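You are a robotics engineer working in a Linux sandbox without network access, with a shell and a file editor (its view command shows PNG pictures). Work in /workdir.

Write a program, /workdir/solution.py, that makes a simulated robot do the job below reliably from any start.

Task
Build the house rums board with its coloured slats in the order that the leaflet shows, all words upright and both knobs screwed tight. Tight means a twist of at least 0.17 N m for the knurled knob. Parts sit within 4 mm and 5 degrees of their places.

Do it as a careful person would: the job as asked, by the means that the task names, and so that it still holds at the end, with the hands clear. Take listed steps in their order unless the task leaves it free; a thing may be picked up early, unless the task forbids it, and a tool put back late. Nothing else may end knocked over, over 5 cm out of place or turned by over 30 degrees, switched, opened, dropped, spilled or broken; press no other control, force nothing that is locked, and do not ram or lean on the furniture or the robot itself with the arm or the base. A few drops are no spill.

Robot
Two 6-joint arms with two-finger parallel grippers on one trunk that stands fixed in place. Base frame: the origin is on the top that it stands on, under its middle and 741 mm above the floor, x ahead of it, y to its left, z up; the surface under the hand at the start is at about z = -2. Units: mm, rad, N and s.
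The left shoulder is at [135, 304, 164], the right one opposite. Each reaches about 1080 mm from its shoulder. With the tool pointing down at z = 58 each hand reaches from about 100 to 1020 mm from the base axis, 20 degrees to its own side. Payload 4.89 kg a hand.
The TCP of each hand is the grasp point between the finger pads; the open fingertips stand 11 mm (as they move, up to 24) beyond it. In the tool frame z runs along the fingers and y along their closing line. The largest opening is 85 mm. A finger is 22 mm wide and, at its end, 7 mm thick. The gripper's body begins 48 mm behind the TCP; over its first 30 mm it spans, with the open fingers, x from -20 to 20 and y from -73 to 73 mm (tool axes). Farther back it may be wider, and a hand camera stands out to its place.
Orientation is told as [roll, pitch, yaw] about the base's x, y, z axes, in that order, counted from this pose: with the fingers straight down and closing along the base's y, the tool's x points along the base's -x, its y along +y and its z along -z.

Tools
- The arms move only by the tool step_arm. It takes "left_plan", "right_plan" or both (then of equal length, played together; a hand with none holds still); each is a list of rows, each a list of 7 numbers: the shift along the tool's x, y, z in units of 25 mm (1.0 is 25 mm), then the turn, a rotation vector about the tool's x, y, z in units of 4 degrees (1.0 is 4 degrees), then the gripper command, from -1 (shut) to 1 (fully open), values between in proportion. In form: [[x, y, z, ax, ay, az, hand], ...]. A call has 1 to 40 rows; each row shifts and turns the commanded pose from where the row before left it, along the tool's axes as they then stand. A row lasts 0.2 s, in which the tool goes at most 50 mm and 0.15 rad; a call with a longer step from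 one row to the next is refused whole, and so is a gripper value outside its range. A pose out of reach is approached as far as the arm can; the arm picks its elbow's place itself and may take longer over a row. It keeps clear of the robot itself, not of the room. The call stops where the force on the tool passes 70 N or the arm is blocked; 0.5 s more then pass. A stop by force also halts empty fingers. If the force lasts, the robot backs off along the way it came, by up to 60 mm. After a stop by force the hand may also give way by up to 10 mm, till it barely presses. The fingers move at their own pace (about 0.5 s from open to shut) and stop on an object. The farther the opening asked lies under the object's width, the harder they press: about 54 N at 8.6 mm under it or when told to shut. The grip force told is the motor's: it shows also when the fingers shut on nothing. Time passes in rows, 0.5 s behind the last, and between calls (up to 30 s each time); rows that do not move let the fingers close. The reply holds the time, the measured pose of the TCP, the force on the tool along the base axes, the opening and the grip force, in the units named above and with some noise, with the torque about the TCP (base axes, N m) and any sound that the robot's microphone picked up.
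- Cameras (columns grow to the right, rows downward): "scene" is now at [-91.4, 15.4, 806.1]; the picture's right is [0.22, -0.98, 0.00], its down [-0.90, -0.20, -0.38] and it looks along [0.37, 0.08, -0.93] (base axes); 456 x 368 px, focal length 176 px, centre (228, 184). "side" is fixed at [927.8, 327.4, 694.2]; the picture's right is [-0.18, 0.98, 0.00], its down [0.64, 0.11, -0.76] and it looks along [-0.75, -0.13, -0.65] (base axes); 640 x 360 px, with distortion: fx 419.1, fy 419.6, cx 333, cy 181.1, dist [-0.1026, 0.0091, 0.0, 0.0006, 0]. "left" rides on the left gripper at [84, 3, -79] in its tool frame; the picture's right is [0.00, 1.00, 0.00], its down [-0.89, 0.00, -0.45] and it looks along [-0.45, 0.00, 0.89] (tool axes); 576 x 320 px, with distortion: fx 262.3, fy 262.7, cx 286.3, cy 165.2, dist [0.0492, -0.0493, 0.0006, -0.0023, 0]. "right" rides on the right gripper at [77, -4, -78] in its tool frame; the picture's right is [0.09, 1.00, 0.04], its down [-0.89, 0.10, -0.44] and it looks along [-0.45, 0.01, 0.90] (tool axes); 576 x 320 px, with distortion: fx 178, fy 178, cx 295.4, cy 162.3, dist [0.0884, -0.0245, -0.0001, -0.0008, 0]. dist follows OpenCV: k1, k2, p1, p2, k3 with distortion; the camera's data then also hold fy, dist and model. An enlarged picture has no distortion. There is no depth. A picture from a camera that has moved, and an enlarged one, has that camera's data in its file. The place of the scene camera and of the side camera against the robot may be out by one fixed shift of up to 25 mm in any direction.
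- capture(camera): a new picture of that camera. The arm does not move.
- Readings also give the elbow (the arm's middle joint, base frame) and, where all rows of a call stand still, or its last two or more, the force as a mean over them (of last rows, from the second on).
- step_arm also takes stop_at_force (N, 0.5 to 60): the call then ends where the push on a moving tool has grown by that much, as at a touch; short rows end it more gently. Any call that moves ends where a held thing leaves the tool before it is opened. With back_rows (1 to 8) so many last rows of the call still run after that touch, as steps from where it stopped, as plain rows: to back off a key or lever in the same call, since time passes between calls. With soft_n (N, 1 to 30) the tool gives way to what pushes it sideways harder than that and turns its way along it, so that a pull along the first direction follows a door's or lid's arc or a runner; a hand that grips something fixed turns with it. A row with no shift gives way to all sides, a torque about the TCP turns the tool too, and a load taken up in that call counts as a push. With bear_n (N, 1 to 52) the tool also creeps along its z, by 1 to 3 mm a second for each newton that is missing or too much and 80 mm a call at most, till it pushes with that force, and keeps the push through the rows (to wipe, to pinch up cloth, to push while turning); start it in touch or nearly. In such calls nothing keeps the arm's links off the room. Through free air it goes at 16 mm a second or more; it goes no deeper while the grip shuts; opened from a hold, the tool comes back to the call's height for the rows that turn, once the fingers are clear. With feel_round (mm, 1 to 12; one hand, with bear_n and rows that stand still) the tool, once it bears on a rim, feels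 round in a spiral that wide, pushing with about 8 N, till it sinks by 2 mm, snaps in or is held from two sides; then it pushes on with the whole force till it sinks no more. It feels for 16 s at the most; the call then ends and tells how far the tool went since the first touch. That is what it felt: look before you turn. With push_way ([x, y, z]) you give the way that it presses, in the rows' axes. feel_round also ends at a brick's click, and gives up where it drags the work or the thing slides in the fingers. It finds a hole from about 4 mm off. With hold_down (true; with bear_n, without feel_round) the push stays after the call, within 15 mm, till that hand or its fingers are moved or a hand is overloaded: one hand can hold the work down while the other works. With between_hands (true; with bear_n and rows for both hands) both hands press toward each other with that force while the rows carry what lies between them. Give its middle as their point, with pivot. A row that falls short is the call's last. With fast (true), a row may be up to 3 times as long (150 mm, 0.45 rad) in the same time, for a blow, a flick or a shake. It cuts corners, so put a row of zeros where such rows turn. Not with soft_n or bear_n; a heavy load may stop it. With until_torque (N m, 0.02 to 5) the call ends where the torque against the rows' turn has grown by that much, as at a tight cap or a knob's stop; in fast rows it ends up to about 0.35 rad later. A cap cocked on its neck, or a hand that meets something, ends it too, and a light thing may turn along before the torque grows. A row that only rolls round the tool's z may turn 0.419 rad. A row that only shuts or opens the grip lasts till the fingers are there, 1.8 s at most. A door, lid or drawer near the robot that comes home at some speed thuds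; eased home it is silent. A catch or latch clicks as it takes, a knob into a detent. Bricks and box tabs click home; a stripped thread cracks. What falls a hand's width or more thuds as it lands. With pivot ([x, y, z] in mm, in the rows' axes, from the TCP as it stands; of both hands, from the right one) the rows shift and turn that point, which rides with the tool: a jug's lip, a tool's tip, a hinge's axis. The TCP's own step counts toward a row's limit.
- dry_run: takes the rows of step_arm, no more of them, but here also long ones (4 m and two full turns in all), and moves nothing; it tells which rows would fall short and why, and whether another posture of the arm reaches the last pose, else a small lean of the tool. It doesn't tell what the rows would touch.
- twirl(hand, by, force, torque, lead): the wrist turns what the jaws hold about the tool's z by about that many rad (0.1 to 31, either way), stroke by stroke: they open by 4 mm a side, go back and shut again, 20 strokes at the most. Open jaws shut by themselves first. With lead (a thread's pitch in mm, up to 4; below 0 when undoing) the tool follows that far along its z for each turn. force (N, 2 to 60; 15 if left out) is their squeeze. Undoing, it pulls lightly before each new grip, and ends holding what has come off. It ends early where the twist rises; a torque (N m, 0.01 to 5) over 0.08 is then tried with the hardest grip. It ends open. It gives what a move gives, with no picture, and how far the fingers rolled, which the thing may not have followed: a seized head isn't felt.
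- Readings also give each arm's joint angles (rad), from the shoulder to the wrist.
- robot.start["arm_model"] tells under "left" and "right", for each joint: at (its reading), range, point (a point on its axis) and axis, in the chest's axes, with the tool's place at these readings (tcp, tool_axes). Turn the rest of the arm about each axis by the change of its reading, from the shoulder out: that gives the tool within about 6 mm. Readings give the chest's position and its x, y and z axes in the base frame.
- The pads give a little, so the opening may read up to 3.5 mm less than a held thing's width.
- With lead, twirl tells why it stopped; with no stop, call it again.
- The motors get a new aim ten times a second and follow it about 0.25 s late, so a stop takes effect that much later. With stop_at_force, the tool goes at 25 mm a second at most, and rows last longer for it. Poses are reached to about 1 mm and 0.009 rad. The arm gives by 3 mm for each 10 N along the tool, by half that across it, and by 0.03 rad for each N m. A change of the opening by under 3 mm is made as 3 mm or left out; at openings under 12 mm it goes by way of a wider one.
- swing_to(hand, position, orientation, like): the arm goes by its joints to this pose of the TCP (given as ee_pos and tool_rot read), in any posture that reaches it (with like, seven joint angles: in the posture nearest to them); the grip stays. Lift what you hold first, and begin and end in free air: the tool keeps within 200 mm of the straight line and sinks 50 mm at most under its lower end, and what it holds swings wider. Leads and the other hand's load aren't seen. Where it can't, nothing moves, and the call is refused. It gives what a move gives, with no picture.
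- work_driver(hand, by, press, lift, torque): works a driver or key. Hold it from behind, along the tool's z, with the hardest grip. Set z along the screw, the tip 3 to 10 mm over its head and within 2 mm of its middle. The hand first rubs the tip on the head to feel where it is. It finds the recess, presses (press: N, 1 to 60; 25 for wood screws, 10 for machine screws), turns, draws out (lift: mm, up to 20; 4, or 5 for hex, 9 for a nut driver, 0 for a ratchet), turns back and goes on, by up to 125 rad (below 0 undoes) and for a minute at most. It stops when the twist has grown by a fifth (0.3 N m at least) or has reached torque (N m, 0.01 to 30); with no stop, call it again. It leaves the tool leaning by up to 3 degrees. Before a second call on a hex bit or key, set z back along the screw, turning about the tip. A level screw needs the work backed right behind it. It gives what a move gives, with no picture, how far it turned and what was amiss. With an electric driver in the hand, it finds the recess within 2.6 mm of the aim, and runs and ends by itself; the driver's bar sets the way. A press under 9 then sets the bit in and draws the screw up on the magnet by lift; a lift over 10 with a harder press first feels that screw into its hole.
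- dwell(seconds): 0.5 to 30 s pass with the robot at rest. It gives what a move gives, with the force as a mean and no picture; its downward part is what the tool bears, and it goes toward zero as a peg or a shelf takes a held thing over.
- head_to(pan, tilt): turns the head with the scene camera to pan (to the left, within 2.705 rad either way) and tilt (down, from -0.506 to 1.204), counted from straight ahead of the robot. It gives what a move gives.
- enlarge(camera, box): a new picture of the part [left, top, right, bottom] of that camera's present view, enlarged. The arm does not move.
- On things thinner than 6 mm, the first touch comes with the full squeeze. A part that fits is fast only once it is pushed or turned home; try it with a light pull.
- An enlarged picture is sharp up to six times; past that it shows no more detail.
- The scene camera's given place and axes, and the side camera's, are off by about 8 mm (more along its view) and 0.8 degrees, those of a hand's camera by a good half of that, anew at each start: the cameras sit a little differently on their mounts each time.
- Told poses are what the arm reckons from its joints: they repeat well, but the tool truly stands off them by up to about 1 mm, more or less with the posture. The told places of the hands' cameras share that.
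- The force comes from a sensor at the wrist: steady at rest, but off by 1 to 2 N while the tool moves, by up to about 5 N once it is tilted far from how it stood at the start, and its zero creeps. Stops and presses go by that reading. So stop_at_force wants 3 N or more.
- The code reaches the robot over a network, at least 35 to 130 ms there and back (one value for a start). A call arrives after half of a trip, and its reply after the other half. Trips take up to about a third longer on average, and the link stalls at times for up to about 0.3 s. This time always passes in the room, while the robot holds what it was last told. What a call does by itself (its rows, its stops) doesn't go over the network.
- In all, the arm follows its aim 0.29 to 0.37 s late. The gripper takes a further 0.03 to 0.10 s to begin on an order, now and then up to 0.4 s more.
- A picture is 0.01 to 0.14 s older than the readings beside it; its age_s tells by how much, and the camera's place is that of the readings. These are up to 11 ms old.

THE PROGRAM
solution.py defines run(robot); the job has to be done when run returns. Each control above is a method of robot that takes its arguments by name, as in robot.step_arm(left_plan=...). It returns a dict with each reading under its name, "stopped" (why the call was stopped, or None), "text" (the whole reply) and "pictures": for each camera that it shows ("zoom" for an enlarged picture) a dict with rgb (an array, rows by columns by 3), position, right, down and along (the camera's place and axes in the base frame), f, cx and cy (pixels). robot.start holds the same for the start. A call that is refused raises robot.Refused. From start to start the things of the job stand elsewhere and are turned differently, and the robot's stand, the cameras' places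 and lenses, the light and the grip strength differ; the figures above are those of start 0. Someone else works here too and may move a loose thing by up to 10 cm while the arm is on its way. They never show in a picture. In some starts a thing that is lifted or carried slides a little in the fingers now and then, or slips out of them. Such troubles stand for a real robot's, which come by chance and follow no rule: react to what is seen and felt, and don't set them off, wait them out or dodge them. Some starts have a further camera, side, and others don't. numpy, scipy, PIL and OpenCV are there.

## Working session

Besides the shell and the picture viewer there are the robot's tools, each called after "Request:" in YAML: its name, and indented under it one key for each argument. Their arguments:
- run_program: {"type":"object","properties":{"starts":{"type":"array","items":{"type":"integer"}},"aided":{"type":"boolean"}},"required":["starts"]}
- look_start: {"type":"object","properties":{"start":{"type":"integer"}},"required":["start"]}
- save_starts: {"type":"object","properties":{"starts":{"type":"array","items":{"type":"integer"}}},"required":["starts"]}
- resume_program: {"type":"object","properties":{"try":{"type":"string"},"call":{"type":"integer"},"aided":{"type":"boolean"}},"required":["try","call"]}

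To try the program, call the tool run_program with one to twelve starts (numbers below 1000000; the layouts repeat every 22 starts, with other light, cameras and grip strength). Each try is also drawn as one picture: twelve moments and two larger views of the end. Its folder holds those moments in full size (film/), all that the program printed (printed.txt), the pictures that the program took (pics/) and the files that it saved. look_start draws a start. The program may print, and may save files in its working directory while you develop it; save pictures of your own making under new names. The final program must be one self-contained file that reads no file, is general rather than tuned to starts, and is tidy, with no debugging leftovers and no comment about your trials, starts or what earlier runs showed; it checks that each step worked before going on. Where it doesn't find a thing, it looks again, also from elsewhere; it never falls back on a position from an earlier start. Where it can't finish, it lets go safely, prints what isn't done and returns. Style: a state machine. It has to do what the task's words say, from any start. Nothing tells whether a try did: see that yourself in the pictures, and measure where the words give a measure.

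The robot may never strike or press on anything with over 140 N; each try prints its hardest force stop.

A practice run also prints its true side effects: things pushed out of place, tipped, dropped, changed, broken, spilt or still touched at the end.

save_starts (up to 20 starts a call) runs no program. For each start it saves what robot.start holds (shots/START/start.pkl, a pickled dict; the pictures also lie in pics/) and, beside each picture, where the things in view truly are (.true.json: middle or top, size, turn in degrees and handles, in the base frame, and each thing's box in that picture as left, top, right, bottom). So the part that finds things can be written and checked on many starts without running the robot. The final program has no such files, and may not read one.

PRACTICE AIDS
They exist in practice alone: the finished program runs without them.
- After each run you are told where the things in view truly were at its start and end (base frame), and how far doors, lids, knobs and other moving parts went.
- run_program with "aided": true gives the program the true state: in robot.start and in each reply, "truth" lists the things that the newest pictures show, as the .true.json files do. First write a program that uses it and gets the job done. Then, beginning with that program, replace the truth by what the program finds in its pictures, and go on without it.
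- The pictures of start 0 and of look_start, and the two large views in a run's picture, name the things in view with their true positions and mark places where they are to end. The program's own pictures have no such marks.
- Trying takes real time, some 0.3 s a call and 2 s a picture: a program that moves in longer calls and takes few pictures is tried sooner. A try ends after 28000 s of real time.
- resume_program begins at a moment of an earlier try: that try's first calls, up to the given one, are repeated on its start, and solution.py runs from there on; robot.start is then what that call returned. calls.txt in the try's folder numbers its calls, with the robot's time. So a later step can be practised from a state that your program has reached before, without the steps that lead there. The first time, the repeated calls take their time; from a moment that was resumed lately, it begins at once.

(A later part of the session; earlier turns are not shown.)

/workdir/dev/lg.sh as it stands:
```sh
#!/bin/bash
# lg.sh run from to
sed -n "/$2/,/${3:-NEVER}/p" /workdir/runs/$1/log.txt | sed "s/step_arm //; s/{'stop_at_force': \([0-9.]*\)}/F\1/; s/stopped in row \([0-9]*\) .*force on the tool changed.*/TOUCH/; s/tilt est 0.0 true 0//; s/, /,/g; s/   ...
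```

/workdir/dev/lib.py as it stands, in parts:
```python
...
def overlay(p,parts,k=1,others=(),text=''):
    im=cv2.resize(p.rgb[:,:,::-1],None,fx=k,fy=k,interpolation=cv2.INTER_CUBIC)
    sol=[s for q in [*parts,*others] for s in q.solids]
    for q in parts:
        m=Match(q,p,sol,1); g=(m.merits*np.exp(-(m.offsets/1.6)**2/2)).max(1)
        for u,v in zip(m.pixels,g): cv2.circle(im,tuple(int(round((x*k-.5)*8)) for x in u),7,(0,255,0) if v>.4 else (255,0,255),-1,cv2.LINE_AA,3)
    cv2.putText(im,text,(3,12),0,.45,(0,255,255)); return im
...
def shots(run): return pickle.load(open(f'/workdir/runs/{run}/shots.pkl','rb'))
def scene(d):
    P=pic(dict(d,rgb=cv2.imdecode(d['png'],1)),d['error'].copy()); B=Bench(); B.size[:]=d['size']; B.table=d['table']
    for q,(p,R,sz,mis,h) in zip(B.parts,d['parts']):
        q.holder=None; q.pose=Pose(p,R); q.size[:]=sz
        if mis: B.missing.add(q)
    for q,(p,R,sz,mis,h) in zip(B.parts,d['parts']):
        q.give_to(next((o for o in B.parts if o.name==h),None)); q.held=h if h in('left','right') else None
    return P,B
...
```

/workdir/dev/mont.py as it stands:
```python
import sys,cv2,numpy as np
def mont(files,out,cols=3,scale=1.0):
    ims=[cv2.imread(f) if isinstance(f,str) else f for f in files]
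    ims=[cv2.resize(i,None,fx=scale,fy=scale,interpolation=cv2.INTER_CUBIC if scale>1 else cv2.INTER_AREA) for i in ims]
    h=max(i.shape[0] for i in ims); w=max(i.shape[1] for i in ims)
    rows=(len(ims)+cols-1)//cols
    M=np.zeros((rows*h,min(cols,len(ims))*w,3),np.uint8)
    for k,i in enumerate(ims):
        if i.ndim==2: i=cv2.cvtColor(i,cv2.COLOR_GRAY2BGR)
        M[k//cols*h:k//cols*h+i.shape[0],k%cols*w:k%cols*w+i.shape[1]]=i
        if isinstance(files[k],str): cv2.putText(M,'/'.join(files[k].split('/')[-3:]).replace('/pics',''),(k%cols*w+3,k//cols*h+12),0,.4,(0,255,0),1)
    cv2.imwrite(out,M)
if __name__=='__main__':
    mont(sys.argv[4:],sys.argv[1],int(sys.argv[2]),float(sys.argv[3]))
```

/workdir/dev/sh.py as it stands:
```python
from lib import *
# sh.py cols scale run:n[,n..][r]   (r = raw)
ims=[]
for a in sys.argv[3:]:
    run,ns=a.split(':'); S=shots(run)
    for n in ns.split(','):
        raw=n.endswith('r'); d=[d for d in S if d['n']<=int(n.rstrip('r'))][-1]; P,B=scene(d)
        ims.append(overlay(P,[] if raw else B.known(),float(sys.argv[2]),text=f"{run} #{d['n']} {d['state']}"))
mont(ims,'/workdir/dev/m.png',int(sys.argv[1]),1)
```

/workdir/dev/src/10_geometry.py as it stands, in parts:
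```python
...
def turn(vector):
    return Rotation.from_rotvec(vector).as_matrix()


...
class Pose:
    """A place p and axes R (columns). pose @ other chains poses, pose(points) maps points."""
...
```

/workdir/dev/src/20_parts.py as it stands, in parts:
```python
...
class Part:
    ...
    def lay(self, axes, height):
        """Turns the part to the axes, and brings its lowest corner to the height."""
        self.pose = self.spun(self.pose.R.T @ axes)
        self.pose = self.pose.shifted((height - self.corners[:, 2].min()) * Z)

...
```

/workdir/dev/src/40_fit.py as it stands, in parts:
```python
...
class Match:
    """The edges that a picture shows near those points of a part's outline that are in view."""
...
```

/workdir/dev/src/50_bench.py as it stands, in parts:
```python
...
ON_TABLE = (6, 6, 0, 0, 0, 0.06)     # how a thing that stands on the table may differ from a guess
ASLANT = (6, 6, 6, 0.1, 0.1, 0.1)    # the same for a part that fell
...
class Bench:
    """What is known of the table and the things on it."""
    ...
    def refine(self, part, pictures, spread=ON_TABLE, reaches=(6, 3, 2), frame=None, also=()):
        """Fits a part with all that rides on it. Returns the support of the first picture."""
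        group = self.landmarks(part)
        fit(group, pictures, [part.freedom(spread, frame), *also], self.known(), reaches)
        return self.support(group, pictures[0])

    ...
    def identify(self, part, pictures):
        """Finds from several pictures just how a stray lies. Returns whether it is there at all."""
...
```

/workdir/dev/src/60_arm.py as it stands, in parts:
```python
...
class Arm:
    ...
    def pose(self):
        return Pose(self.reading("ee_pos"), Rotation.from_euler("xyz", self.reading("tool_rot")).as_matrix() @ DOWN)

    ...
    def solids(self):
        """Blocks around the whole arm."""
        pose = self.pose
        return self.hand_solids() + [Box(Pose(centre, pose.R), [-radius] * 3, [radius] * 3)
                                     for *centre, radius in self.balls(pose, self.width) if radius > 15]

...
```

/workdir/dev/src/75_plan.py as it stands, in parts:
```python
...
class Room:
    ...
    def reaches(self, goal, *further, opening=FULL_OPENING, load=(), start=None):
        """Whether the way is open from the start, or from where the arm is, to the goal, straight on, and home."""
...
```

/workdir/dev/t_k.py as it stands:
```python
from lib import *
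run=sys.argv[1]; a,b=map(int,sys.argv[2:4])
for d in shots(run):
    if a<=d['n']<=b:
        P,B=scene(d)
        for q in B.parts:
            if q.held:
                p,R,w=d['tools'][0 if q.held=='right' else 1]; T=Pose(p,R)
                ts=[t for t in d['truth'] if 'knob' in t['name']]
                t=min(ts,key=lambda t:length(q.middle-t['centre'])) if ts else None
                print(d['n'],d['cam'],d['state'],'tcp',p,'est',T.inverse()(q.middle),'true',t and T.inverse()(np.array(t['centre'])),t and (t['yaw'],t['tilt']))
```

Request:
run_program:
  starts: [55,49,46,48,50,51,52,54,59,60,62,65]
  aided: true

```text
start 55: the program ran to its end; ended at 982 s after 426 calls; force stops 0; side effects: none; picture: runs/032_start55/film.png
truly, at the start (base frame, mm): board foot middle [286.0, 76.0, 14.0], turned -177.0 degrees; grooved post middle [223.0, -247.0, 113.0], turned 90.0 degrees; grooved post middle [295.0, -247.0, 113.0], turned -90.0 degrees; coffee slat middle [122.0, 250.0, 15.0], turned -74.0 degrees; hibiscus slat middle [164.0, 262.0, 15.0], turned 106.0 degrees; coconut slat middle [249.0, 286.0, 15.0], turned 106.0 degrees; mint slat middle [80.0, 238.0, 15.0], turned 106.0 degrees; banana slat middle [206.0, 274.0, 15.0], turned -74.0 degrees; title rail middle [159.0, -83.0, 8.0], turned 161.0 degrees; knurled knob middle [231.0, -152.0, 2.0], turned -103.0 degrees; knurled knob middle [106.0, -206.0, 2.0], turned 148.0 degrees; leaflet middle [551.0, -3.0, 130.0], turned -84.0 degrees
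truly, at the end (base frame, mm): board foot middle [286.0, 76.0, 14.0], turned -178.0 degrees; grooved post middle [201.0, 73.0, 113.0], turned 2.0 degrees; grooved post middle [371.0, 80.0, 113.0], turned -179.0 degrees; coffee slat middle [286.0, 76.0, 49.0], turned -178.0 degrees; hibiscus slat middle [287.0, 76.0, 79.0], turned 2.0 degrees; coconut slat middle [285.0, 76.0, 109.0], turned 3.0 degrees; mint slat middle [286.0, 76.0, 139.0], turned -177.0 degrees; banana slat middle [285.0, 76.0, 169.0], turned -177.0 degrees; title rail middle [285.0, 76.0, 201.0], turned -177.0 degrees; knurled knob middle [375.0, 80.0, 225.0], turned -179.0 degrees; knurled knob middle [197.0, 73.0, 225.0], turned 42.0 degrees
slat 4 table; The board is built.
calls 426 t 982 real 1357 cpu 105

start 49: the program ran to its end; ended at 1329 s after 666 calls; force stops 0; side effects: none; picture: runs/032_start49/film.png
truly, at the start (base frame, mm): board foot middle [170.0, 25.0, 17.0], turned -93.0 degrees; grooved post middle [346.0, -120.0, 118.0], turned 49.0 degrees; grooved post middle [401.0, -167.0, 118.0], turned -131.0 degrees; banana slat middle [289.0, 303.0, 18.0], turned 97.0 degrees; coffee slat middle [333.0, 308.0, 18.0], turned 97.0 degrees; coconut slat middle [201.0, 293.0, 18.0], turned 97.0 degrees; hibiscus slat middle [245.0, 298.0, 18.0], turned 97.0 degrees; mint slat middle [377.0, 313.0, 18.0], turned 97.0 degrees; title rail middle [402.0, 44.0, 11.0], turned -101.0 degrees; knurled knob middle [213.0, -367.0, 5.0], turned 69.0 degrees; knurled knob middle [347.0, -299.0, 5.0], turned 84.0 degrees; leaflet middle [632.0, -58.0, 123.0], turned -92.0 degrees; post block middle [373.0, -143.0, 14.0], turned -131.0 degrees
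truly, at the end (base frame, mm): board foot middle [170.0, 25.0, 17.0], turned -93.0 degrees; grooved post middle [175.0, 111.0, 118.0], turned -94.0 degrees; grooved post middle [165.0, -61.0, 118.0], turned 86.0 degrees; banana slat middle [170.0, 25.0, 53.0], turned 86.0 degrees; coffee slat middle [170.0, 25.0, 83.0], turned 87.0 degrees; coconut slat middle [170.0, 23.0, 113.0], turned 87.0 degrees; hibiscus slat middle [170.0, 25.0, 144.0], turned 87.0 degrees; mint slat middle [170.0, 25.0, 174.0], turned 87.0 degrees; title rail middle [170.0, 25.0, 206.0], turned -93.0 degrees; knurled knob middle [164.0, -65.0, 231.0], turned 36.0 degrees; knurled knob middle [175.0, 115.0, 231.0], turned 53.0 degrees
287 grasp rail Setback: the rail has moved
knob 1 table; 402 offer knob 2 Setback: the right arm: stopped in row 5 (right hand): the held thing left the tool; the commanded pose is now the measured one
DROP knob from [ 347. -298.  181.] []
523 insert knob 2 Setback: the knob does not go in
knob 2 table; knob 2 table; knob 2 table; 600 grasp knob 2 Setback: the right arm: stopped in row 6 (right hand): the held thing left the tool; the commanded pose is now the measured one
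DROP knob from [ 338. -298.   40.] [([164.0, -65.0, 231.0], 36.0, 0), ([337.0, -287.0, 5.0], -34.0, 0)]
The board is built.
calls 666 t 1329 real 1739 cpu 162

start 46: the program ran to its end; ended at 896 s after 415 calls; force stops 0; side effects: none; picture: runs/032_start46/film.png
truly, at the start (base frame, mm): board foot middle [364.0, 14.0, 13.0], turned -79.0 degrees; grooved post middle [399.0, -293.0, 111.0], turned 104.0 degrees; grooved post middle [468.0, -276.0, 111.0], turned 102.0 degrees; mint slat middle [374.0, 248.0, 14.0], turned 84.0 degrees; hibiscus slat middle [246.0, 261.0, 14.0], turned 84.0 degrees; coconut slat middle [289.0, 257.0, 14.0], turned 84.0 degrees; banana slat middle [332.0, 252.0, 14.0], turned -96.0 degrees; coffee slat middle [203.0, 265.0, 14.0], turned -96.0 degrees; title rail middle [170.0, -246.0, 7.0], turned -89.0 degrees; knurled knob middle [529.0, 48.0, 2.0], turned -67.0 degrees; knurled knob middle [539.0, -55.0, 2.0], turned 23.0 degrees; post block middle [433.0, -285.0, 10.0], turned -76.0 degrees; leaflet middle [704.0, 57.0, 115.0], turned -91.0 degrees; slat block middle [289.0, 257.0, 0.0], turned -96.0 degrees
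truly, at the end (base frame, mm): board foot middle [365.0, 14.0, 13.0], turned -80.0 degrees; grooved post middle [350.0, 96.0, 111.0], turned -80.0 degrees; grooved post middle [379.0, -68.0, 111.0], turned 99.0 degrees; mint slat middle [365.0, 13.0, 48.0], turned 100.0 degrees; hibiscus slat middle [365.0, 14.0, 77.0], turned 100.0 degrees; coconut slat middle [365.0, 14.0, 107.0], turned 100.0 degrees; banana slat middle [365.0, 14.0, 136.0], turned -80.0 degrees; coffee slat middle [365.0, 15.0, 165.0], turned -80.0 degrees; title rail middle [365.0, 14.0, 197.0], turned -80.0 degrees; knurled knob middle [350.0, 100.0, 220.0], turned 2.0 degrees; knurled knob middle [380.0, -72.0, 220.0], turned 145.0 degrees
The board is built.
calls 415 t 896 real 1299 cpu 92

start 48: the program ran to its end; ended at 912 s after 400 calls; force stops 0; side effects: none; picture: runs/032_start48/film.png
truly, at the start (base frame, mm): board foot middle [330.0, 96.0, 18.0], turned -68.0 degrees; grooved post middle [351.0, -161.0, 117.0], turned 98.0 degrees; grooved post middle [422.0, -151.0, 117.0], turned -82.0 degrees; mint slat middle [422.0, 422.0, 19.0], turned -80.0 degrees; coffee slat middle [465.0, 429.0, 19.0], turned -80.0 degrees; coconut slat middle [378.0, 414.0, 19.0], turned 100.0 degrees; banana slat middle [335.0, 407.0, 19.0], turned -80.0 degrees; hibiscus slat middle [292.0, 399.0, 19.0], turned -80.0 degrees; title rail middle [127.0, 82.0, 12.0], turned 62.0 degrees; knurled knob middle [184.0, -153.0, 7.0], turned -152.0 degrees; knurled knob middle [507.0, 129.0, 7.0], turned -177.0 degrees; leaflet middle [662.0, 66.0, 124.0], turned -89.0 degrees; post block middle [386.0, -156.0, 15.0], turned -82.0 degrees; slat block middle [378.0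, 414.0, 5.0], turned -80.0 degrees
truly, at the end (base frame, mm): board foot middle [330.0, 96.0, 18.0], turned -68.0 degrees; grooved post middle [299.0, 175.0, 118.0], turned -69.0 degrees; grooved post middle [362.0, 17.0, 118.0], turned 111.0 degrees; mint slat middle [330.0, 98.0, 54.0], turned 112.0 degrees; coffee slat middle [329.0, 98.0, 84.0], turned 112.0 degrees; coconut slat middle [330.0, 97.0, 113.0], turned -68.0 degrees; banana slat middle [330.0, 97.0, 143.0], turned 112.0 degrees; hibiscus slat middle [330.0, 96.0, 173.0], turned -68.0 degrees; title rail middle [331.0, 96.0, 205.0], turned 112.0 degrees; knurled knob middle [298.0, 179.0, 229.0], turned 173.0 degrees; knurled knob middle [364.0, 14.0, 230.0], turned 59.0 degrees
The board is built.
calls 400 t 912 real 1322 cpu 92

start 50: the program ran to its end; ended at 952 s after 402 calls; force stops 0; side effects: none; picture: runs/032_start50/film.png
truly, at the start (base frame, mm): board foot middle [358.0, 99.0, 19.0], turned -87.0 degrees; grooved post middle [125.0, -171.0, 116.0], turned 74.0 degrees; grooved post middle [193.0, -191.0, 116.0], turned -106.0 degrees; banana slat middle [393.0, 386.0, 20.0], turned 95.0 degrees; coffee slat middle [307.0, 379.0, 20.0], turned 95.0 degrees; coconut slat middle [221.0, 371.0, 20.0], turned -85.0 degrees; hibiscus slat middle [264.0, 375.0, 20.0], turned 95.0 degrees; mint slat middle [350.0, 382.0, 20.0], turned -85.0 degrees; title rail middle [83.0, 138.0, 13.0], turned 146.0 degrees; knurled knob middle [353.0, -183.0, 7.0], turned -82.0 degrees; knurled knob middle [416.0, -56.0, 7.0], turned -71.0 degrees; leaflet middle [589.0, 113.0, 133.0], turned -93.0 degrees; slat block middle [307.0, 379.0, 6.0], turned -85.0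 degrees
truly, at the end (base frame, mm): board foot middle [359.0, 99.0, 19.0], turned -88.0 degrees; grooved post middle [362.0, 15.0, 116.0], turned 92.0 degrees; grooved post middle [355.0, 182.0, 116.0], turned -88.0 degrees; banana slat middle [358.0, 99.0, 54.0], turned -87.0 degrees; coffee slat middle [359.0, 100.0, 83.0], turned -88.0 degrees; coconut slat middle [359.0, 97.0, 112.0], turned 92.0 degrees; hibiscus slat middle [359.0, 97.0, 142.0], turned 92.0 degrees; mint slat middle [358.0, 99.0, 171.0], turned 93.0 degrees; title rail middle [359.0, 99.0, 202.0], turned 93.0 degrees; knurled knob middle [355.0, 186.0, 226.0], turned 75.0 degrees; knurled knob middle [362.0, 11.0, 226.0], turned -31.0 degrees
The board is built.
calls 402 t 952 real 1343 cpu 90

start 51: the program ran to its end; ended at 1104 s after 512 calls; force stops 0; side effects: none; picture: runs/032_start51/film.png
truly, at the start (base frame, mm): board foot middle [380.0, -54.0, 18.0], turned -117.0 degrees; grooved post middle [199.0, -316.0, 115.0], turned 83.0 degrees; grooved post middle [269.0, -325.0, 115.0], turned -97.0 degrees; coffee slat middle [411.0, 175.0, 19.0], turned -126.0 degrees; mint slat middle [307.0, 251.0, 19.0], turned -126.0 degrees; hibiscus slat middle [272.0, 276.0, 19.0], turned -126.0 degrees; coconut slat middle [342.0, 226.0, 19.0], turned 54.0 degrees; banana slat middle [376.0, 200.0, 19.0], turned -126.0 degrees; title rail middle [211.0, -87.0, 12.0], turned -87.0 degrees; knurled knob middle [341.0, -294.0, 7.0], turned 48.0 degrees; knurled knob middle [145.0, -124.0, 7.0], turned -99.0 degrees; leaflet middle [660.0, -19.0, 121.0], turned -96.0 degrees; slat block middle [342.0, 226.0, 5.0], turned -126.0 degrees
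truly, at the end (base frame, mm): board foot middle [380.0, -54.0, 18.0], turned -117.0 degrees; grooved post middle [419.0, 20.0, 115.0], turned -118.0 degrees; grooved post middle [342.0, -128.0, 115.0], turned 62.0 degrees; coffee slat middle [381.0, -53.0, 53.0], turned 63.0 degrees; mint slat middle [380.0, -54.0, 82.0], turned 62.0 degrees; hibiscus slat middle [380.0, -53.0, 111.0], turned -118.0 degrees; coconut slat middle [381.0, -53.0, 141.0], turned -117.0 degrees; banana slat middle [380.0, -54.0, 170.0], turned 63.0 degrees; title rail middle [380.0, -53.0, 201.0], turned -117.0 degrees; knurled knob middle [421.0, 24.0, 225.0], turned -125.0 degrees; knurled knob middle [340.0, -131.0, 225.0], turned 54.0 degrees
315 grasp knob 1 Setback: the knob is not where it was
334 offer knob 1 Setback: the left arm: stopped in row 17 (left hand): the held thing left the tool; the commanded pose is now the measured one
DROP knob from [ 289. -156.  292.] [([341.0, -294.0, 7.0], 48.0, 0), ([386.0, -208.0, 7.0], 10.0, 176)]
knob 1 table; knob 1 table; 448 grasp knob 2 Setback: the right arm: stopped in row 6 (right hand): the held thing left the tool; the commanded pose is now the measured one
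DROP knob from [ 341. -294.   39.] [([341.0, -271.0, 7.0], 51.0, 0), ([340.0, -131.0, 225.0], 54.0, 0)]
The board is built.
calls 512 t 1104 real 1472 cpu 132

start 52: the program ran to its end; ended at 954 s after 417 calls; force stops 0; side effects: none; picture: runs/032_start52/film.png
truly, at the start (base frame, mm): board foot middle [421.0, 142.0, 19.0], turned -120.0 degrees; grooved post middle [213.0, -94.0, 116.0], turned 75.0 degrees; grooved post middle [281.0, -112.0, 116.0], turned -105.0 degrees; coffee slat middle [386.0, 393.0, 20.0], turned 62.0 degrees; coconut slat middle [424.0, 373.0, 20.0], turned -118.0 degrees; mint slat middle [272.0, 454.0, 20.0], turned 62.0 degrees; hibiscus slat middle [310.0, 434.0, 20.0], turned 62.0 degrees; banana slat middle [348.0, 413.0, 20.0], turned -118.0 degrees; title rail middle [200.0, 134.0, 13.0], turned -77.0 degrees; knurled knob middle [369.0, -37.0, 8.0], turned 1.0 degrees; knurled knob middle [382.0, -215.0, 8.0], turned 58.0 degrees; leaflet middle [673.0, 148.0, 133.0], turned -98.0 degrees; post block middle [247.0, -103.0, 16.0], turned -105.0 degrees; slat block middle [348.0, 413.0, 6.0], turned -118.0 degrees
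truly, at the end (base frame, mm): board foot middle [421.0, 142.0, 19.0], turned -120.0 degrees; grooved post middle [463.0, 214.0, 116.0], turned -120.0 degrees; grooved post middle [379.0, 69.0, 116.0], turned 59.0 degrees; coffee slat middle [420.0, 141.0, 54.0], turned 60.0 degrees; coconut slat middle [420.0, 141.0, 83.0], turned -120.0 degrees; mint slat middle [421.0, 141.0, 112.0], turned -119.0 degrees; hibiscus slat middle [421.0, 141.0, 142.0], turned 60.0 degrees; banana slat middle [421.0, 141.0, 171.0], turned -120.0 degrees; title rail middle [421.0, 142.0, 202.0], turned -120.0 degrees; knurled knob middle [464.0, 217.0, 226.0], turned 49.0 degrees; knurled knob middle [377.0, 66.0, 226.0], turned 159.0 degrees
slat 3 other hand; The board is built.
calls 417 t 954 real 1265 cpu 93

start 54: the program ran to its end; ended at 937 s after 408 calls; force stops 0; side effects: none; picture: runs/032_start54/film.png
truly, at the start (base frame, mm): board foot middle [387.0, -94.0, 13.0], turned -137.0 degrees; grooved post middle [414.0, -416.0, 114.0], turned -58.0 degrees; grooved post middle [477.0, -380.0, 114.0], turned -60.0 degrees; mint slat middle [386.0, 185.0, 14.0], turned -97.0 degrees; hibiscus slat middle [211.0, 207.0, 14.0], turned -97.0 degrees; coconut slat middle [343.0, 190.0, 14.0], turned -97.0 degrees; banana slat middle [299.0, 196.0, 14.0], turned -97.0 degrees; coffee slat middle [255.0, 201.0, 14.0], turned 83.0 degrees; title rail middle [92.0, -159.0, 7.0], turned -124.0 degrees; knurled knob middle [234.0, -94.0, 2.0], turned 168.0 degrees; knurled knob middle [341.0, -255.0, 2.0], turned 13.0 degrees; leaflet middle [665.0, -65.0, 129.0], turned -89.0 degrees; post block middle [445.0, -398.0, 10.0], turned -60.0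 degrees; slat block middle [299.0, 196.0, 0.0], turned -97.0 degrees
truly, at the end (base frame, mm): board foot middle [386.0, -94.0, 13.0], turned -139.0 degrees; grooved post middle [321.0, -150.0, 114.0], turned 41.0 degrees; grooved post middle [450.0, -37.0, 114.0], turned -139.0 degrees; mint slat middle [384.0, -95.0, 50.0], turned 41.0 degrees; hibiscus slat middle [387.0, -93.0, 80.0], turned -139.0 degrees; coconut slat middle [385.0, -94.0, 110.0], turned 42.0 degrees; banana slat middle [384.0, -95.0, 140.0], turned -138.0 degrees; coffee slat middle [384.0, -95.0, 170.0], turned 42.0 degrees; title rail middle [385.0, -93.0, 202.0], turned -139.0 degrees; knurled knob middle [318.0, -153.0, 227.0], turned -38.0 degrees; knurled knob middle [453.0, -34.0, 227.0], turned 171.0 degrees
The board is built.
calls 408 t 937 real 1294 cpu 92

start 59: the program ran to its end; ended at 849 s after 398 calls; force stops 0; side effects: none; picture: runs/032_start59/film.png
truly, at the start (base frame, mm): board foot middle [376.0, 24.0, 14.0], turned -98.0 degrees; grooved post middle [361.0, -252.0, 109.0], turned 98.0 degrees; grooved post middle [429.0, -242.0, 109.0], turned -82.0 degrees; hibiscus slat middle [500.0, 295.0, 15.0], turned 96.0 degrees; coffee slat middle [334.0, 279.0, 15.0], turned 96.0 degrees; coconut slat middle [458.0, 291.0, 15.0], turned 96.0 degrees; banana slat middle [375.0, 283.0, 15.0], turned 96.0 degrees; mint slat middle [417.0, 287.0, 15.0], turned 96.0 degrees; title rail middle [201.0, -72.0, 8.0], turned 78.0 degrees; knurled knob middle [440.0, -60.0, 3.0], turned -173.0 degrees; knurled knob middle [376.0, -152.0, 3.0], turned -162.0 degrees; leaflet middle [663.0, -129.0, 120.0], turned -92.0 degrees; post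 block middle [395.0, -247.0, 11.0], turned -82.0 degrees; slat block middle [417.0, 287.0, 2.0], turned -84.0 degrees
truly, at the end (base frame, mm): board foot middle [376.0, 24.0, 14.0], turned -98.0 degrees; grooved post middle [364.0, -57.0, 109.0], turned 82.0 degrees; grooved post middle [388.0, 104.0, 109.0], turned -99.0 degrees; hibiscus slat middle [376.0, 23.0, 48.0], turned 82.0 degrees; coffee slat middle [376.0, 25.0, 77.0], turned 81.0 degrees; coconut slat middle [376.0, 23.0, 105.0], turned 81.0 degrees; banana slat middle [376.0, 25.0, 133.0], turned 82.0 degrees; mint slat middle [376.0, 24.0, 162.0], turned 82.0 degrees; title rail middle [376.0, 23.0, 192.0], turned 81.0 degrees; knurled knob middle [363.0, -60.0, 216.0], turned -113.0 degrees; knurled knob middle [389.0, 108.0, 216.0], turned -12.0 degrees
The board is built.
calls 398 t 849 real 1176 cpu 90

start 60: the program ran to its end; ended at 919 s after 397 calls; force stops 0; side effects: none; picture: runs/032_start60/film.png
truly, at the start (base frame, mm): board foot middle [379.0, -124.0, 20.0], turned -101.0 degrees; grooved post middle [421.0, -348.0, 122.0], turned 62.0 degrees; grooved post middle [486.0, -383.0, 122.0], turned -118.0 degrees; banana slat middle [193.0, 154.0, 21.0], turned 116.0 degrees; coffee slat middle [314.0, 214.0, 21.0], turned -64.0 degrees; coconut slat middle [153.0, 134.0, 21.0], turned -64.0 degrees; hibiscus slat middle [233.0, 174.0, 21.0], turned -64.0 degrees; mint slat middle [274.0, 194.0, 21.0], turned -64.0 degrees; title rail middle [253.0, -278.0, 14.0], turned 95.0 degrees; knurled knob middle [197.0, -60.0, 8.0], turned 48.0 degrees; knurled knob middle [114.0, -241.0, 8.0], turned -31.0 degrees; leaflet middle [664.0, -95.0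, 137.0], turned -88.0 degrees; post block middle [454.0, -365.0, 17.0], turned -118.0 degrees
truly, at the end (base frame, mm): board foot middle [379.0, -124.0, 20.0], turned -102.0 degrees; grooved post middle [397.0, -38.0, 122.0], turned -103.0 degrees; grooved post middle [361.0, -210.0, 122.0], turned 78.0 degrees; banana slat middle [379.0, -124.0, 57.0], turned 78.0 degrees; coffee slat middle [379.0, -124.0, 88.0], turned -102.0 degrees; coconut slat middle [379.0, -123.0, 118.0], turned -102.0 degrees; hibiscus slat middle [379.0, -123.0, 149.0], turned -102.0 degrees; mint slat middle [379.0, -123.0, 180.0], turned -102.0 degrees; title rail middle [379.0, -123.0, 213.0], turned 78.0 degrees; knurled knob middle [398.0, -34.0, 238.0], turned -144.0 degrees; knurled knob middle [360.0, -214.0, 238.0], turned 106.0 degrees
The board is built.
calls 397 t 918 real 1302 cpu 91

start 62: the program ran to its end; ended at 850 s after 396 calls; force stops 0; side effects: none; picture: runs/032_start62/film.png
truly, at the start (base frame, mm): board foot middle [382.0, -14.0, 12.0], turned 78.0 degrees; grooved post middle [433.0, -238.0, 105.0], turned 82.0 degrees; grooved post middle [500.0, -247.0, 105.0], turned 84.0 degrees; mint slat middle [321.0, 244.0, 13.0], turned 93.0 degrees; coffee slat middle [280.0, 242.0, 13.0], turned 93.0 degrees; coconut slat middle [239.0, 239.0, 13.0], turned -87.0 degrees; banana slat middle [198.0, 237.0, 13.0], turned -87.0 degrees; hibiscus slat middle [362.0, 247.0, 13.0], turned 93.0 degrees; title rail middle [300.0, -229.0, 7.0], turned 97.0 degrees; knurled knob middle [470.0, -106.0, 2.0], turned 28.0 degrees; knurled knob middle [72.0, -221.0, 2.0], turned -80.0 degrees; leaflet middle [626.0, 44.0, 124.0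], turned -89.0 degrees; post block middle [467.0, -242.0, 9.0], turned -98.0 degrees; slat block middle [280.0, 242.0, 0.0], turned -87.0 degrees
truly, at the end (base frame, mm): board foot middle [383.0, -14.0, 12.0], turned 78.0 degrees; grooved post middle [400.0, 64.0, 105.0], turned -103.0 degrees; grooved post middle [366.0, -92.0, 105.0], turned 78.0 degrees; mint slat middle [383.0, -13.0, 46.0], turned 78.0 degrees; coffee slat middle [382.0, -15.0, 74.0], turned 78.0 degrees; coconut slat middle [382.0, -15.0, 101.0], turned -102.0 degrees; banana slat middle [382.0, -15.0, 129.0], turned -102.0 degrees; hibiscus slat middle [382.0, -14.0, 157.0], turned 78.0 degrees; title rail middle [382.0, -15.0, 187.0], turned 78.0 degrees; knurled knob middle [400.0, 67.0, 210.0], turned -5.0 degrees; knurled knob middle [365.0, -95.0, 210.0], turned -56.0 degrees
The board is built.
calls 396 t 850 real 1188 cpu 88

start 65: the program ran to its end; ended at 904 s after 399 calls; force stops 0; side effects: none; picture: runs/032_start65/film.png
truly, at the start (base frame, mm): board foot middle [288.0, 62.0, 13.0], turned 81.0 degrees; grooved post middle [251.0, -156.0, 109.0], turned 110.0 degrees; grooved post middle [316.0, -131.0, 109.0], turned -70.0 degrees; hibiscus slat middle [492.0, 355.0, 14.0], turned -94.0 degrees; mint slat middle [535.0, 353.0, 14.0], turned -94.0 degrees; banana slat middle [408.0, 361.0, 14.0], turned -94.0 degrees; coconut slat middle [365.0, 363.0, 14.0], turned -94.0 degrees; coffee slat middle [450.0, 358.0, 14.0], turned 86.0 degrees; title rail middle [464.0, 118.0, 8.0], turned -82.0 degrees; knurled knob middle [152.0, 19.0, 2.0], turned -96.0 degrees; knurled knob middle [386.0, -28.0, 2.0], turned 46.0 degrees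; leaflet middle [671.0, 60.0, 116.0], turned -91.0 degrees; slat block middle [450.0, 358.0, 1.0], turned -94.0 degrees; post block middle [284.0, -144.0, 10.0], turned -70.0 degrees
truly, at the end (base frame, mm): board foot middle [287.0, 62.0, 13.0], turned 80.0 degrees; grooved post middle [273.0, -19.0, 109.0], turned 79.0 degrees; grooved post middle [301.0, 143.0, 110.0], turned -101.0 degrees; hibiscus slat middle [287.0, 61.0, 48.0], turned 80.0 degrees; mint slat middle [288.0, 64.0, 77.0], turned 80.0 degrees; banana slat middle [287.0, 61.0, 106.0], turned 80.0 degrees; coconut slat middle [287.0, 61.0, 134.0], turned 80.0 degrees; coffee slat middle [287.0, 61.0, 163.0], turned -100.0 degrees; title rail middle [287.0, 62.0, 194.0], turned -100.0 degrees; knurled knob middle [273.0, -22.0, 218.0], turned 78.0 degrees; knurled knob middle [302.0, 147.0, 218.0], turned -98.0 degrees
The board is built.
calls 399 t 904 real 1228 cpu 89
```

```bash
cd /workdir
W=150 bash dev/lg.sh 032_start49 "== offer knob 2" "== align knob 2" | sed 's/hardest.*//' | grep -v "refine\|search" | head -40; cd dev; python3 t_k.py 032_start49 400 470 | head -12; cat endstate.py | head -30
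```

```text
== offer knob 2 call 400 t 749
 #402 r [346.9,-297.9,200.6] [-0.003,0.0,-0.002] [0.3,0.1,0.2] [-0.01,0.04,0.01] 0.0 heard: thud stopped in row 5 (right hand): the held thing left th
!! Setback('the right arm: stopped in row 5 (right hand): the held thing left the tool; the commanded pose is now the measured one')
== recover knob 2 call 402 t 750
 #403 r [346.9,-297.9,200.6] [-0.003,0.0,-0.002] [-0.3,-0.2,-0.2] [0.01,-0.05,0.02] 0.0
DROP knob from [347. -298. 181.] []
 #405 r [346.9,-297.9,200.6] [-0.003,0.0,-0.002] [0.0,0.0,0.0] [0.0,-0.02,0.0] 18.8
 #406 r [346.4,-298.0,275.8] [-0.003,0.0,-0.002] [0.5,-0.3,0.2] [0.03,0.08,0.0] 18.8
== survey knob 2 call 406 t 756
 #407 r [-127.8,-283.6,659.9] [0.0,0.002,1.899] [0.3,0.4,0.5] [-0.03,0.05,0.02] 18.8
 find knob 1.00 moved [-30.5 117.1 -177.2] [-6.5 -13.2 0.1] 
== locate knob 2 call 412 t 762
== examine knob 2 call 412 t 762
 #414 l [252.9,-221.0,177.1] [-0.002,-0.402,0.581] [0.4,-0.6,0.3] [0.04,0.08,0.04] 85.2
 #417 l [310.9,-106.6,178.4] [-0.002,-0.398,-1.51] [0.9,-0.8,-0.7] [0.07,0.12,-0.01] 85.2
 identify knob 1.00 moved [-1.2 1.3 0.5] [6.9 13.3 1.6] 
== choose knob 2 call 419 t 776
 #420 l [-128.0,282.3,660.5] [0.001,-0.004,-1.897] [0.2,-0.6,-1.1] [0.09,0.04,0.0] 85.2
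 plan board cpu 0.3 right at [0. 0. 26.5] x [-0.5 -0.9 0.] z [0. 0. -1.] seat [175.6 115.1 221.8] polar [1.1 530.9 329.4 0. 0. -0.1]
== approach knob 2 call 422 t 788
 #423 r [316.5,-180.1,98.7] [0.002,0.005,1.073] [0.0,-0.4,0.9] [0.03,0.01,0.05] 44.0
== grasp knob 2 call 424 t 795
 #425 r F5 [317.1,-179.5,23.3] [0.002,0.003,1.075] [-0.3,-0.5,0.9] [0.08,-0.05,0.02] 44.0
 #427 r [317.2,-179.5,23.5] [0.0,0.003,1.075] [-0.1,-0.1,1.0] [0.03,-0.04,0.02] 25.2
 #428 r [316.6,-179.8,59.3] [0.002,0.003,1.075] [-0.3,-0.3,-0.9] [0.03,-0.04,-0.01] 25.2
== carry knob 2 call 428 t 802
== offer knob 2 call 428 t 802
 #430 r [221.8,88.0,289.5] [-0.003,0.004,1.049] [0.4,-0.2,0.2] [0.02,0.05,0.02] 24.8
 inhand knob ['0.73','0.39'] moved [-0. 0. -0.7] [-0. 0. 0.] ERR [-0.4 0.6 -1.9] yaw 52.1 tilt est 0.2 true 180 knur
 #433 r [177.2,115.7,289.2] [0.0,0.002,1.049] [0.6,0.0,-0.4] [0.02,0.09,0.04] 24.8
== gauge knob 2 call 433 t 809
 #434 r [173.7,75.0,288.8] [0.002,0.002,1.049] [-0.3,0.5,-0.1] [-0.09,-0.02,0.02] 24.8
 #435 r F5 [174.6,74.9,256.0] [0.002,0.002,1.049] [0.0,-0.1,-0.2] [0.0,0.02,0.01] 24.8
 inhand knob ['0.79','0.63'] moved [0.1 -0.1 0.2] [-0. 0. -0.] ERR [0.5 0.5 -2.1] yaw 52.1 tilt est 0.1 true 180 knur
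 #438 r F4 [174.5,74.8,249.1] [0.002,0.002,1.049] [0.1,-0.1,1.4] [0.0,0.01,0.04] 24.8 TOUCH
 #439 r [174.5,74.8,287.1] [0.002,0.002,1.049] [0.4,0.1,-0.7] [-0.03,0.08,0.0] 24.8
== align knob 2 call 439 t 816
== offer knob 2 call 626 t 1129
 #628 r [223.0,88.1,288.9] [0.0,-0.007,1.049] [-0.3,-0.2,0.2] [0.02,-0.03,0.02] 24.8
 inhand knob ['0.72','0.47'] moved [-0. -0.2 -0.9] [0. -0. -0.] ERR [0.5 0.3 -2.3] yaw 41.1 tilt est 0.2 true 0 knur
431 right offer knob 2 tcp [221.8  88.  289.5] est [ 0.35 -0.   19.63] true [ 1.19  0.25 18.5 ] (-52.0, 180)
432 scene offer knob 2 tcp [221.8  88.  289.5] est [ 0.35 -0.   19.63] true [ 0.69 -0.62 18.5 ] (-52.0, 180)
436 right gauge knob 2 tcp [174.6  74.9 256. ] est [ 0.35  0.04 20.37] true [ 1.04  0.04 18.  ] (-52.0, 180)
437 scene gauge knob 2 tcp [174.6  74.9 256. ] est [ 0.35  0.04 20.37] true [ 1.04  0.04 18.  ] (-52.0, 180)
441 right align knob 2 tcp [176.7 116.5 287.2] est [ 0.31 -0.1  20.16] true [ 0.75  0.32 18.2 ] (-52.0, 180)
442 right align knob 2 tcp [176.7 116.5 287.2] est [ 0.31 -0.1  20.16] true [ 0.75  0.32 18.2 ] (-52.0, 180)
443 scene align knob 2 tcp [176.7 116.5 287.2] est [ 0.31 -0.1  20.16] true [ 0.75  0.32 18.2 ] (-52.0, 180)
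448 right align knob 2 tcp [176.2 115.2 286.8] est [ 0.32 -0.12 19.7 ] true [ 0.24  0.04 17.8 ] (-52.0, 180)
449 right align knob 2 tcp [176.2 115.2 286.8] est [ 0.32 -0.12 19.7 ] true [ 0.24  0.04 17.8 ] (-52.0, 180)
450 scene align knob 2 tcp [176.2 115.2 286.8] est [ 0.32 -0.12 19.7 ] true [ 0.24  0.04 17.8 ] (-52.0, 180)
455 right align knob 2 tcp [175.4 115.7 286.9] est [ 0.32 -0.23 19.76] true [ 0.77 -0.04 17.9 ] (-52.0, 180)
456 right align knob 2 tcp [175.4 115.7 286.9] est [ 0.32 -0.23 19.76] true [ 0.77 -0.04 17.9 ] (-52.0, 180)
from lib import *
import os
for r in sys.argv[1:]:
  for f in sorted(glob.glob(f'/workdir/runs/{r}*/shots.pkl')):
    S=pickle.load(open(f,'rb')); T=None
    for d in S[::-1]:
        if sum('knob' in t['name'] for t in d['truth'])==2 and any('foot' in t['name'] for t in d['truth']): T=d['truth']; break
    if not T: continue
    F=[t for t in T if 'foot' in t['name']][0]; P=[t for t in T if 'grooved' in t['name']]
    if len(P)<2: continue
    v=np.subtract(P[1]['centre'],P[0]['centre']); k=F['size'][0]/244.8
    fr=upright([*F['centre'][:2],F['foot_top_z'][0]],np.arctan2(v[1],v[0])).inverse()
    print(f.split('/')[-2],'k %.3f'%k,*['%s%s'%(t['name'][:2],(fr(t['centre'])/k).round(1)) for t in T if any(n in t['name'] for n in('groov','rail','knob'))])
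```

```bash
cd /workdir/dev && python3 sh.py 3 0.75 032_start49:415r,418r,419r,424r,426r,436r; W=170 bash lg.sh 032_start49 "does not go in" "== offer" | grep "plan table\|identify\|!!\|plan board.*at" | cut -c1-170
```

```text
!! Setback('the knob does not go in')
 plan table cpu 0.2 right at [0. 0. 26.5] x [-0.5 -0.9 0.] z [0. 0. -1.] seat [440. -20. -3.3] polar [0.6 536.4 105.2 0. 0. -0.3]
 identify knob 1.00 moved [-1.3 0.8 19.1] [-165.1 -71.8 0.] ERR [0.7 -0.5 -3.6] yaw -81.0 tilt est 180.0 true 180 knur
 plan table cpu 5.2 right at [0. 11.4 -9.7] x [0. 0.9 0.5] z [0. -0.5 0.9] seat [340. -300. 9.1] polar [-0.4 415.5 -19.4 1. 0.3 -0.2]
 identify knob 1.00 moved [-0.1 0.3 -0.1] [0. 0.9 0.] ERR [0. 1.3 -2.9] yaw 0.9 tilt est 90.0 true 90 knur
 plan table cpu 3.8 right at [0. 16.2 24.] x [0. -0.5 0.9] z [0. -0.9 -0.5] seat [340. -300. -3.3] polar [-0.4 420.7 -19.2 1. 0.3 -0.2]
 identify knob 1.00 moved [-0.4 -2.3 0.] [-0. -0. 135.7] ERR [0.7 -0.1 -1.1] yaw 38.7 knur
 plan board cpu 0.4 right at [0. 0. 26.5] x [-1. 0. 0.] z [0. 0. -1.] seat [175.5 115.2 221.8] polar [1.1 531. 329.4 0. 0. -0.1]
!! Setback('the right arm: stopped in row 6 (right hand): the held thing left the tool; the commanded pose is now the measured one')
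 identify knob 1.00 moved [-1.4 0.8 3.8] [7.8 9.7 7.2] ERR [0.2 0.2 -1.1] yaw 41.2 knur
 plan board cpu 0.4 right at [0. 0. 26.5] x [-1. 0. 0.] z [0. 0. -1.] seat [175.5 115.2 221.8] polar [1.1 531. 329.4 0. 0. -0.1]
```

View /workdir/dev/m.png

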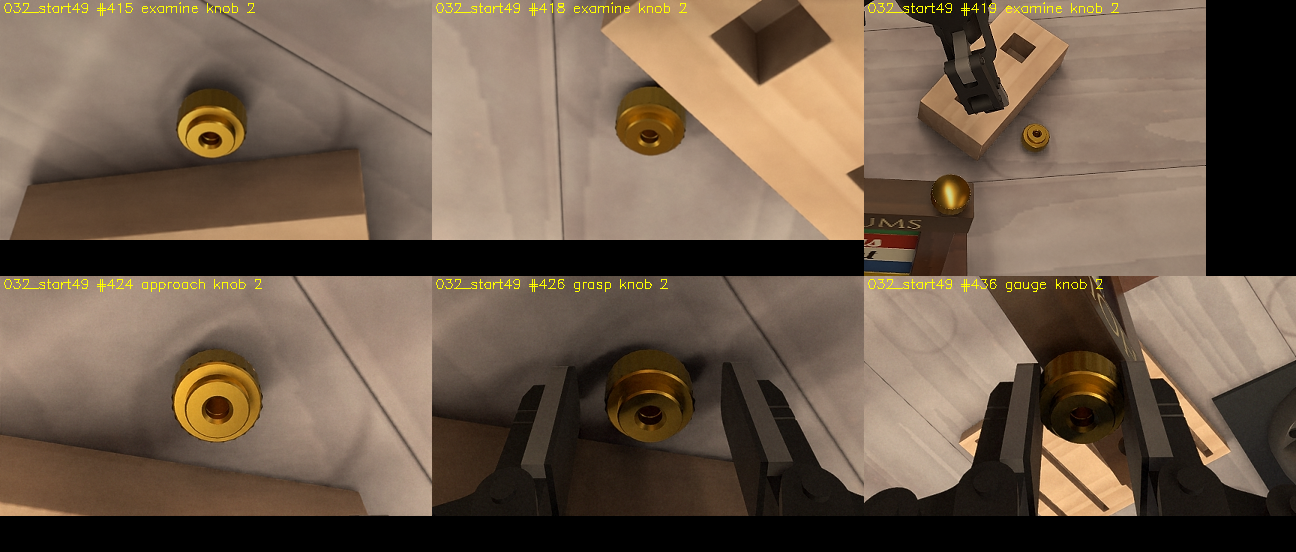

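```bash
cd /workdir/dev && cat t_ex.py; cat > t_ex2.py <<'E'
from lib import *
run,n=sys.argv[1].split(':'); n=int(n)
S=[d for d in shots(run) if n-8<=d['n']<=n and d['state'].startswith('examine')]
V=[scene(d)[0] for d in S]; P,B=scene(S[-1]); k=min(B.knobs,key=lambda q:q.pose.p[2]); B.strays.add(k); k.haunts=[Pose((0,0,0))]
def weigh(self,part,views,guesses,reaches):
    tries=[]
    for part.pose in guesses:
        z0=part.pose.R[2,2]
        self.refine(part, views, np.multiply(ASLANT, 2), reaches)
        ms=[Match(part, view, self.solids([part]), 0) for view in views]
        tries.append((sum(m.hits-0.5*len(m.points) for m in ms),part.pose))
        if abs(z0)>.9 and len(reaches)==3 or reaches[0]==5 and abs(z0)>.9: print(reaches,'%.0f'%z0,part.middle,part.pose.R[:,2],[(round(m.hits),len(m.points)) for m in ms],'%.1f'%tries[-1][0])
    part.pose=max(tries,key=first)[1]
Bench.weigh=weigh
print(B.identify(k,V),k.pose.p,k.pose.R[:,2],B.table)
k.lay(turn(np.pi*X),B.table); B.refine(k,V,ON_TABLE,(3,2,1)); print([(round(m.hits),len(m.points)) for m in (Match(k,v,B.solids([k]),0) for v in V)])
mont([overlay(v,[k],2)[150:500,350:800] for v in V],'/workdir/dev/m.png',3,1)
E
python3 t_ex2.py 032_start49:419
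```

```text
# t_ex.py run:n ...  re-identify at an examine state that starts at call n
from lib import *
ims=[]
for a in sys.argv[1:]:
    run,n=a.split(':'); S=shots(run); ds=list(itertools.takewhile(lambda d:d['state'].startswith('examine'),[d for d in S if d['n']>int(n)]))
    V=[scene(d)[0] for d in ds]; B=scene(ds[0])[1]; nxt=[d for d in S if d['n']>ds[-1]['n']][0]
    i=int(np.argmax([length(x[0]-y[0])+abs(x[1]-y[1]).sum() for x,y in zip(ds[0]['parts'],nxt['parts'])])); part=B.parts[i]; B.uproot(part)
    t0=time.time(); ok=B.identify(part,V); print(a,part.name,ok,part.middle,np.degrees(part.tilt),[round(B.support([part],v),2) for v in V],'%.0fs'%(time.time()-t0))
    ims+=[overlay(v,[part],1,B.known(),a) for v in V]
mont(ims,'/workdir/dev/m.png',3,1)
(10, 6, 3) 1 [ 316.52 -180.01    3.51] [ 0.02 -0.07  1.  ] [(39, 88), (65, 79), (66, 88)] 42.9
(10, 6, 3) 1 [ 316.52 -180.01    3.51] [ 0.02 -0.07  1.  ] [(39, 88), (65, 79), (66, 88)] 42.9
(10, 6, 3) -1 [ 316.74 -180.36    8.32] [ 0.01 -0.02 -1.  ] [(78, 161), (93, 144), (109, 168)] 43.7
(5, 3, 2, 1) -1 [ 316.77 -180.36    8.33] [ 0.   -0.01 -1.  ] [(80, 161), (91, 144), (107, 166)] 42.5
(5, 3, 2, 1) -1 [ 316.77 -180.36    8.33] [ 0.   -0.01 -1.  ] [(80, 161), (91, 144), (107, 166)] 42.5
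(5, 3, 2, 1) 1 [ 316.44 -179.99    3.47] [ 0.02 -0.07  1.  ] [(38, 88), (67, 80), (67, 88)] 44.0
True [ 316.44 -179.99   -3.28] [ 0. -0.  1.] -3.284426077164464
[(92, 161), (85, 144), (101, 168)]
```

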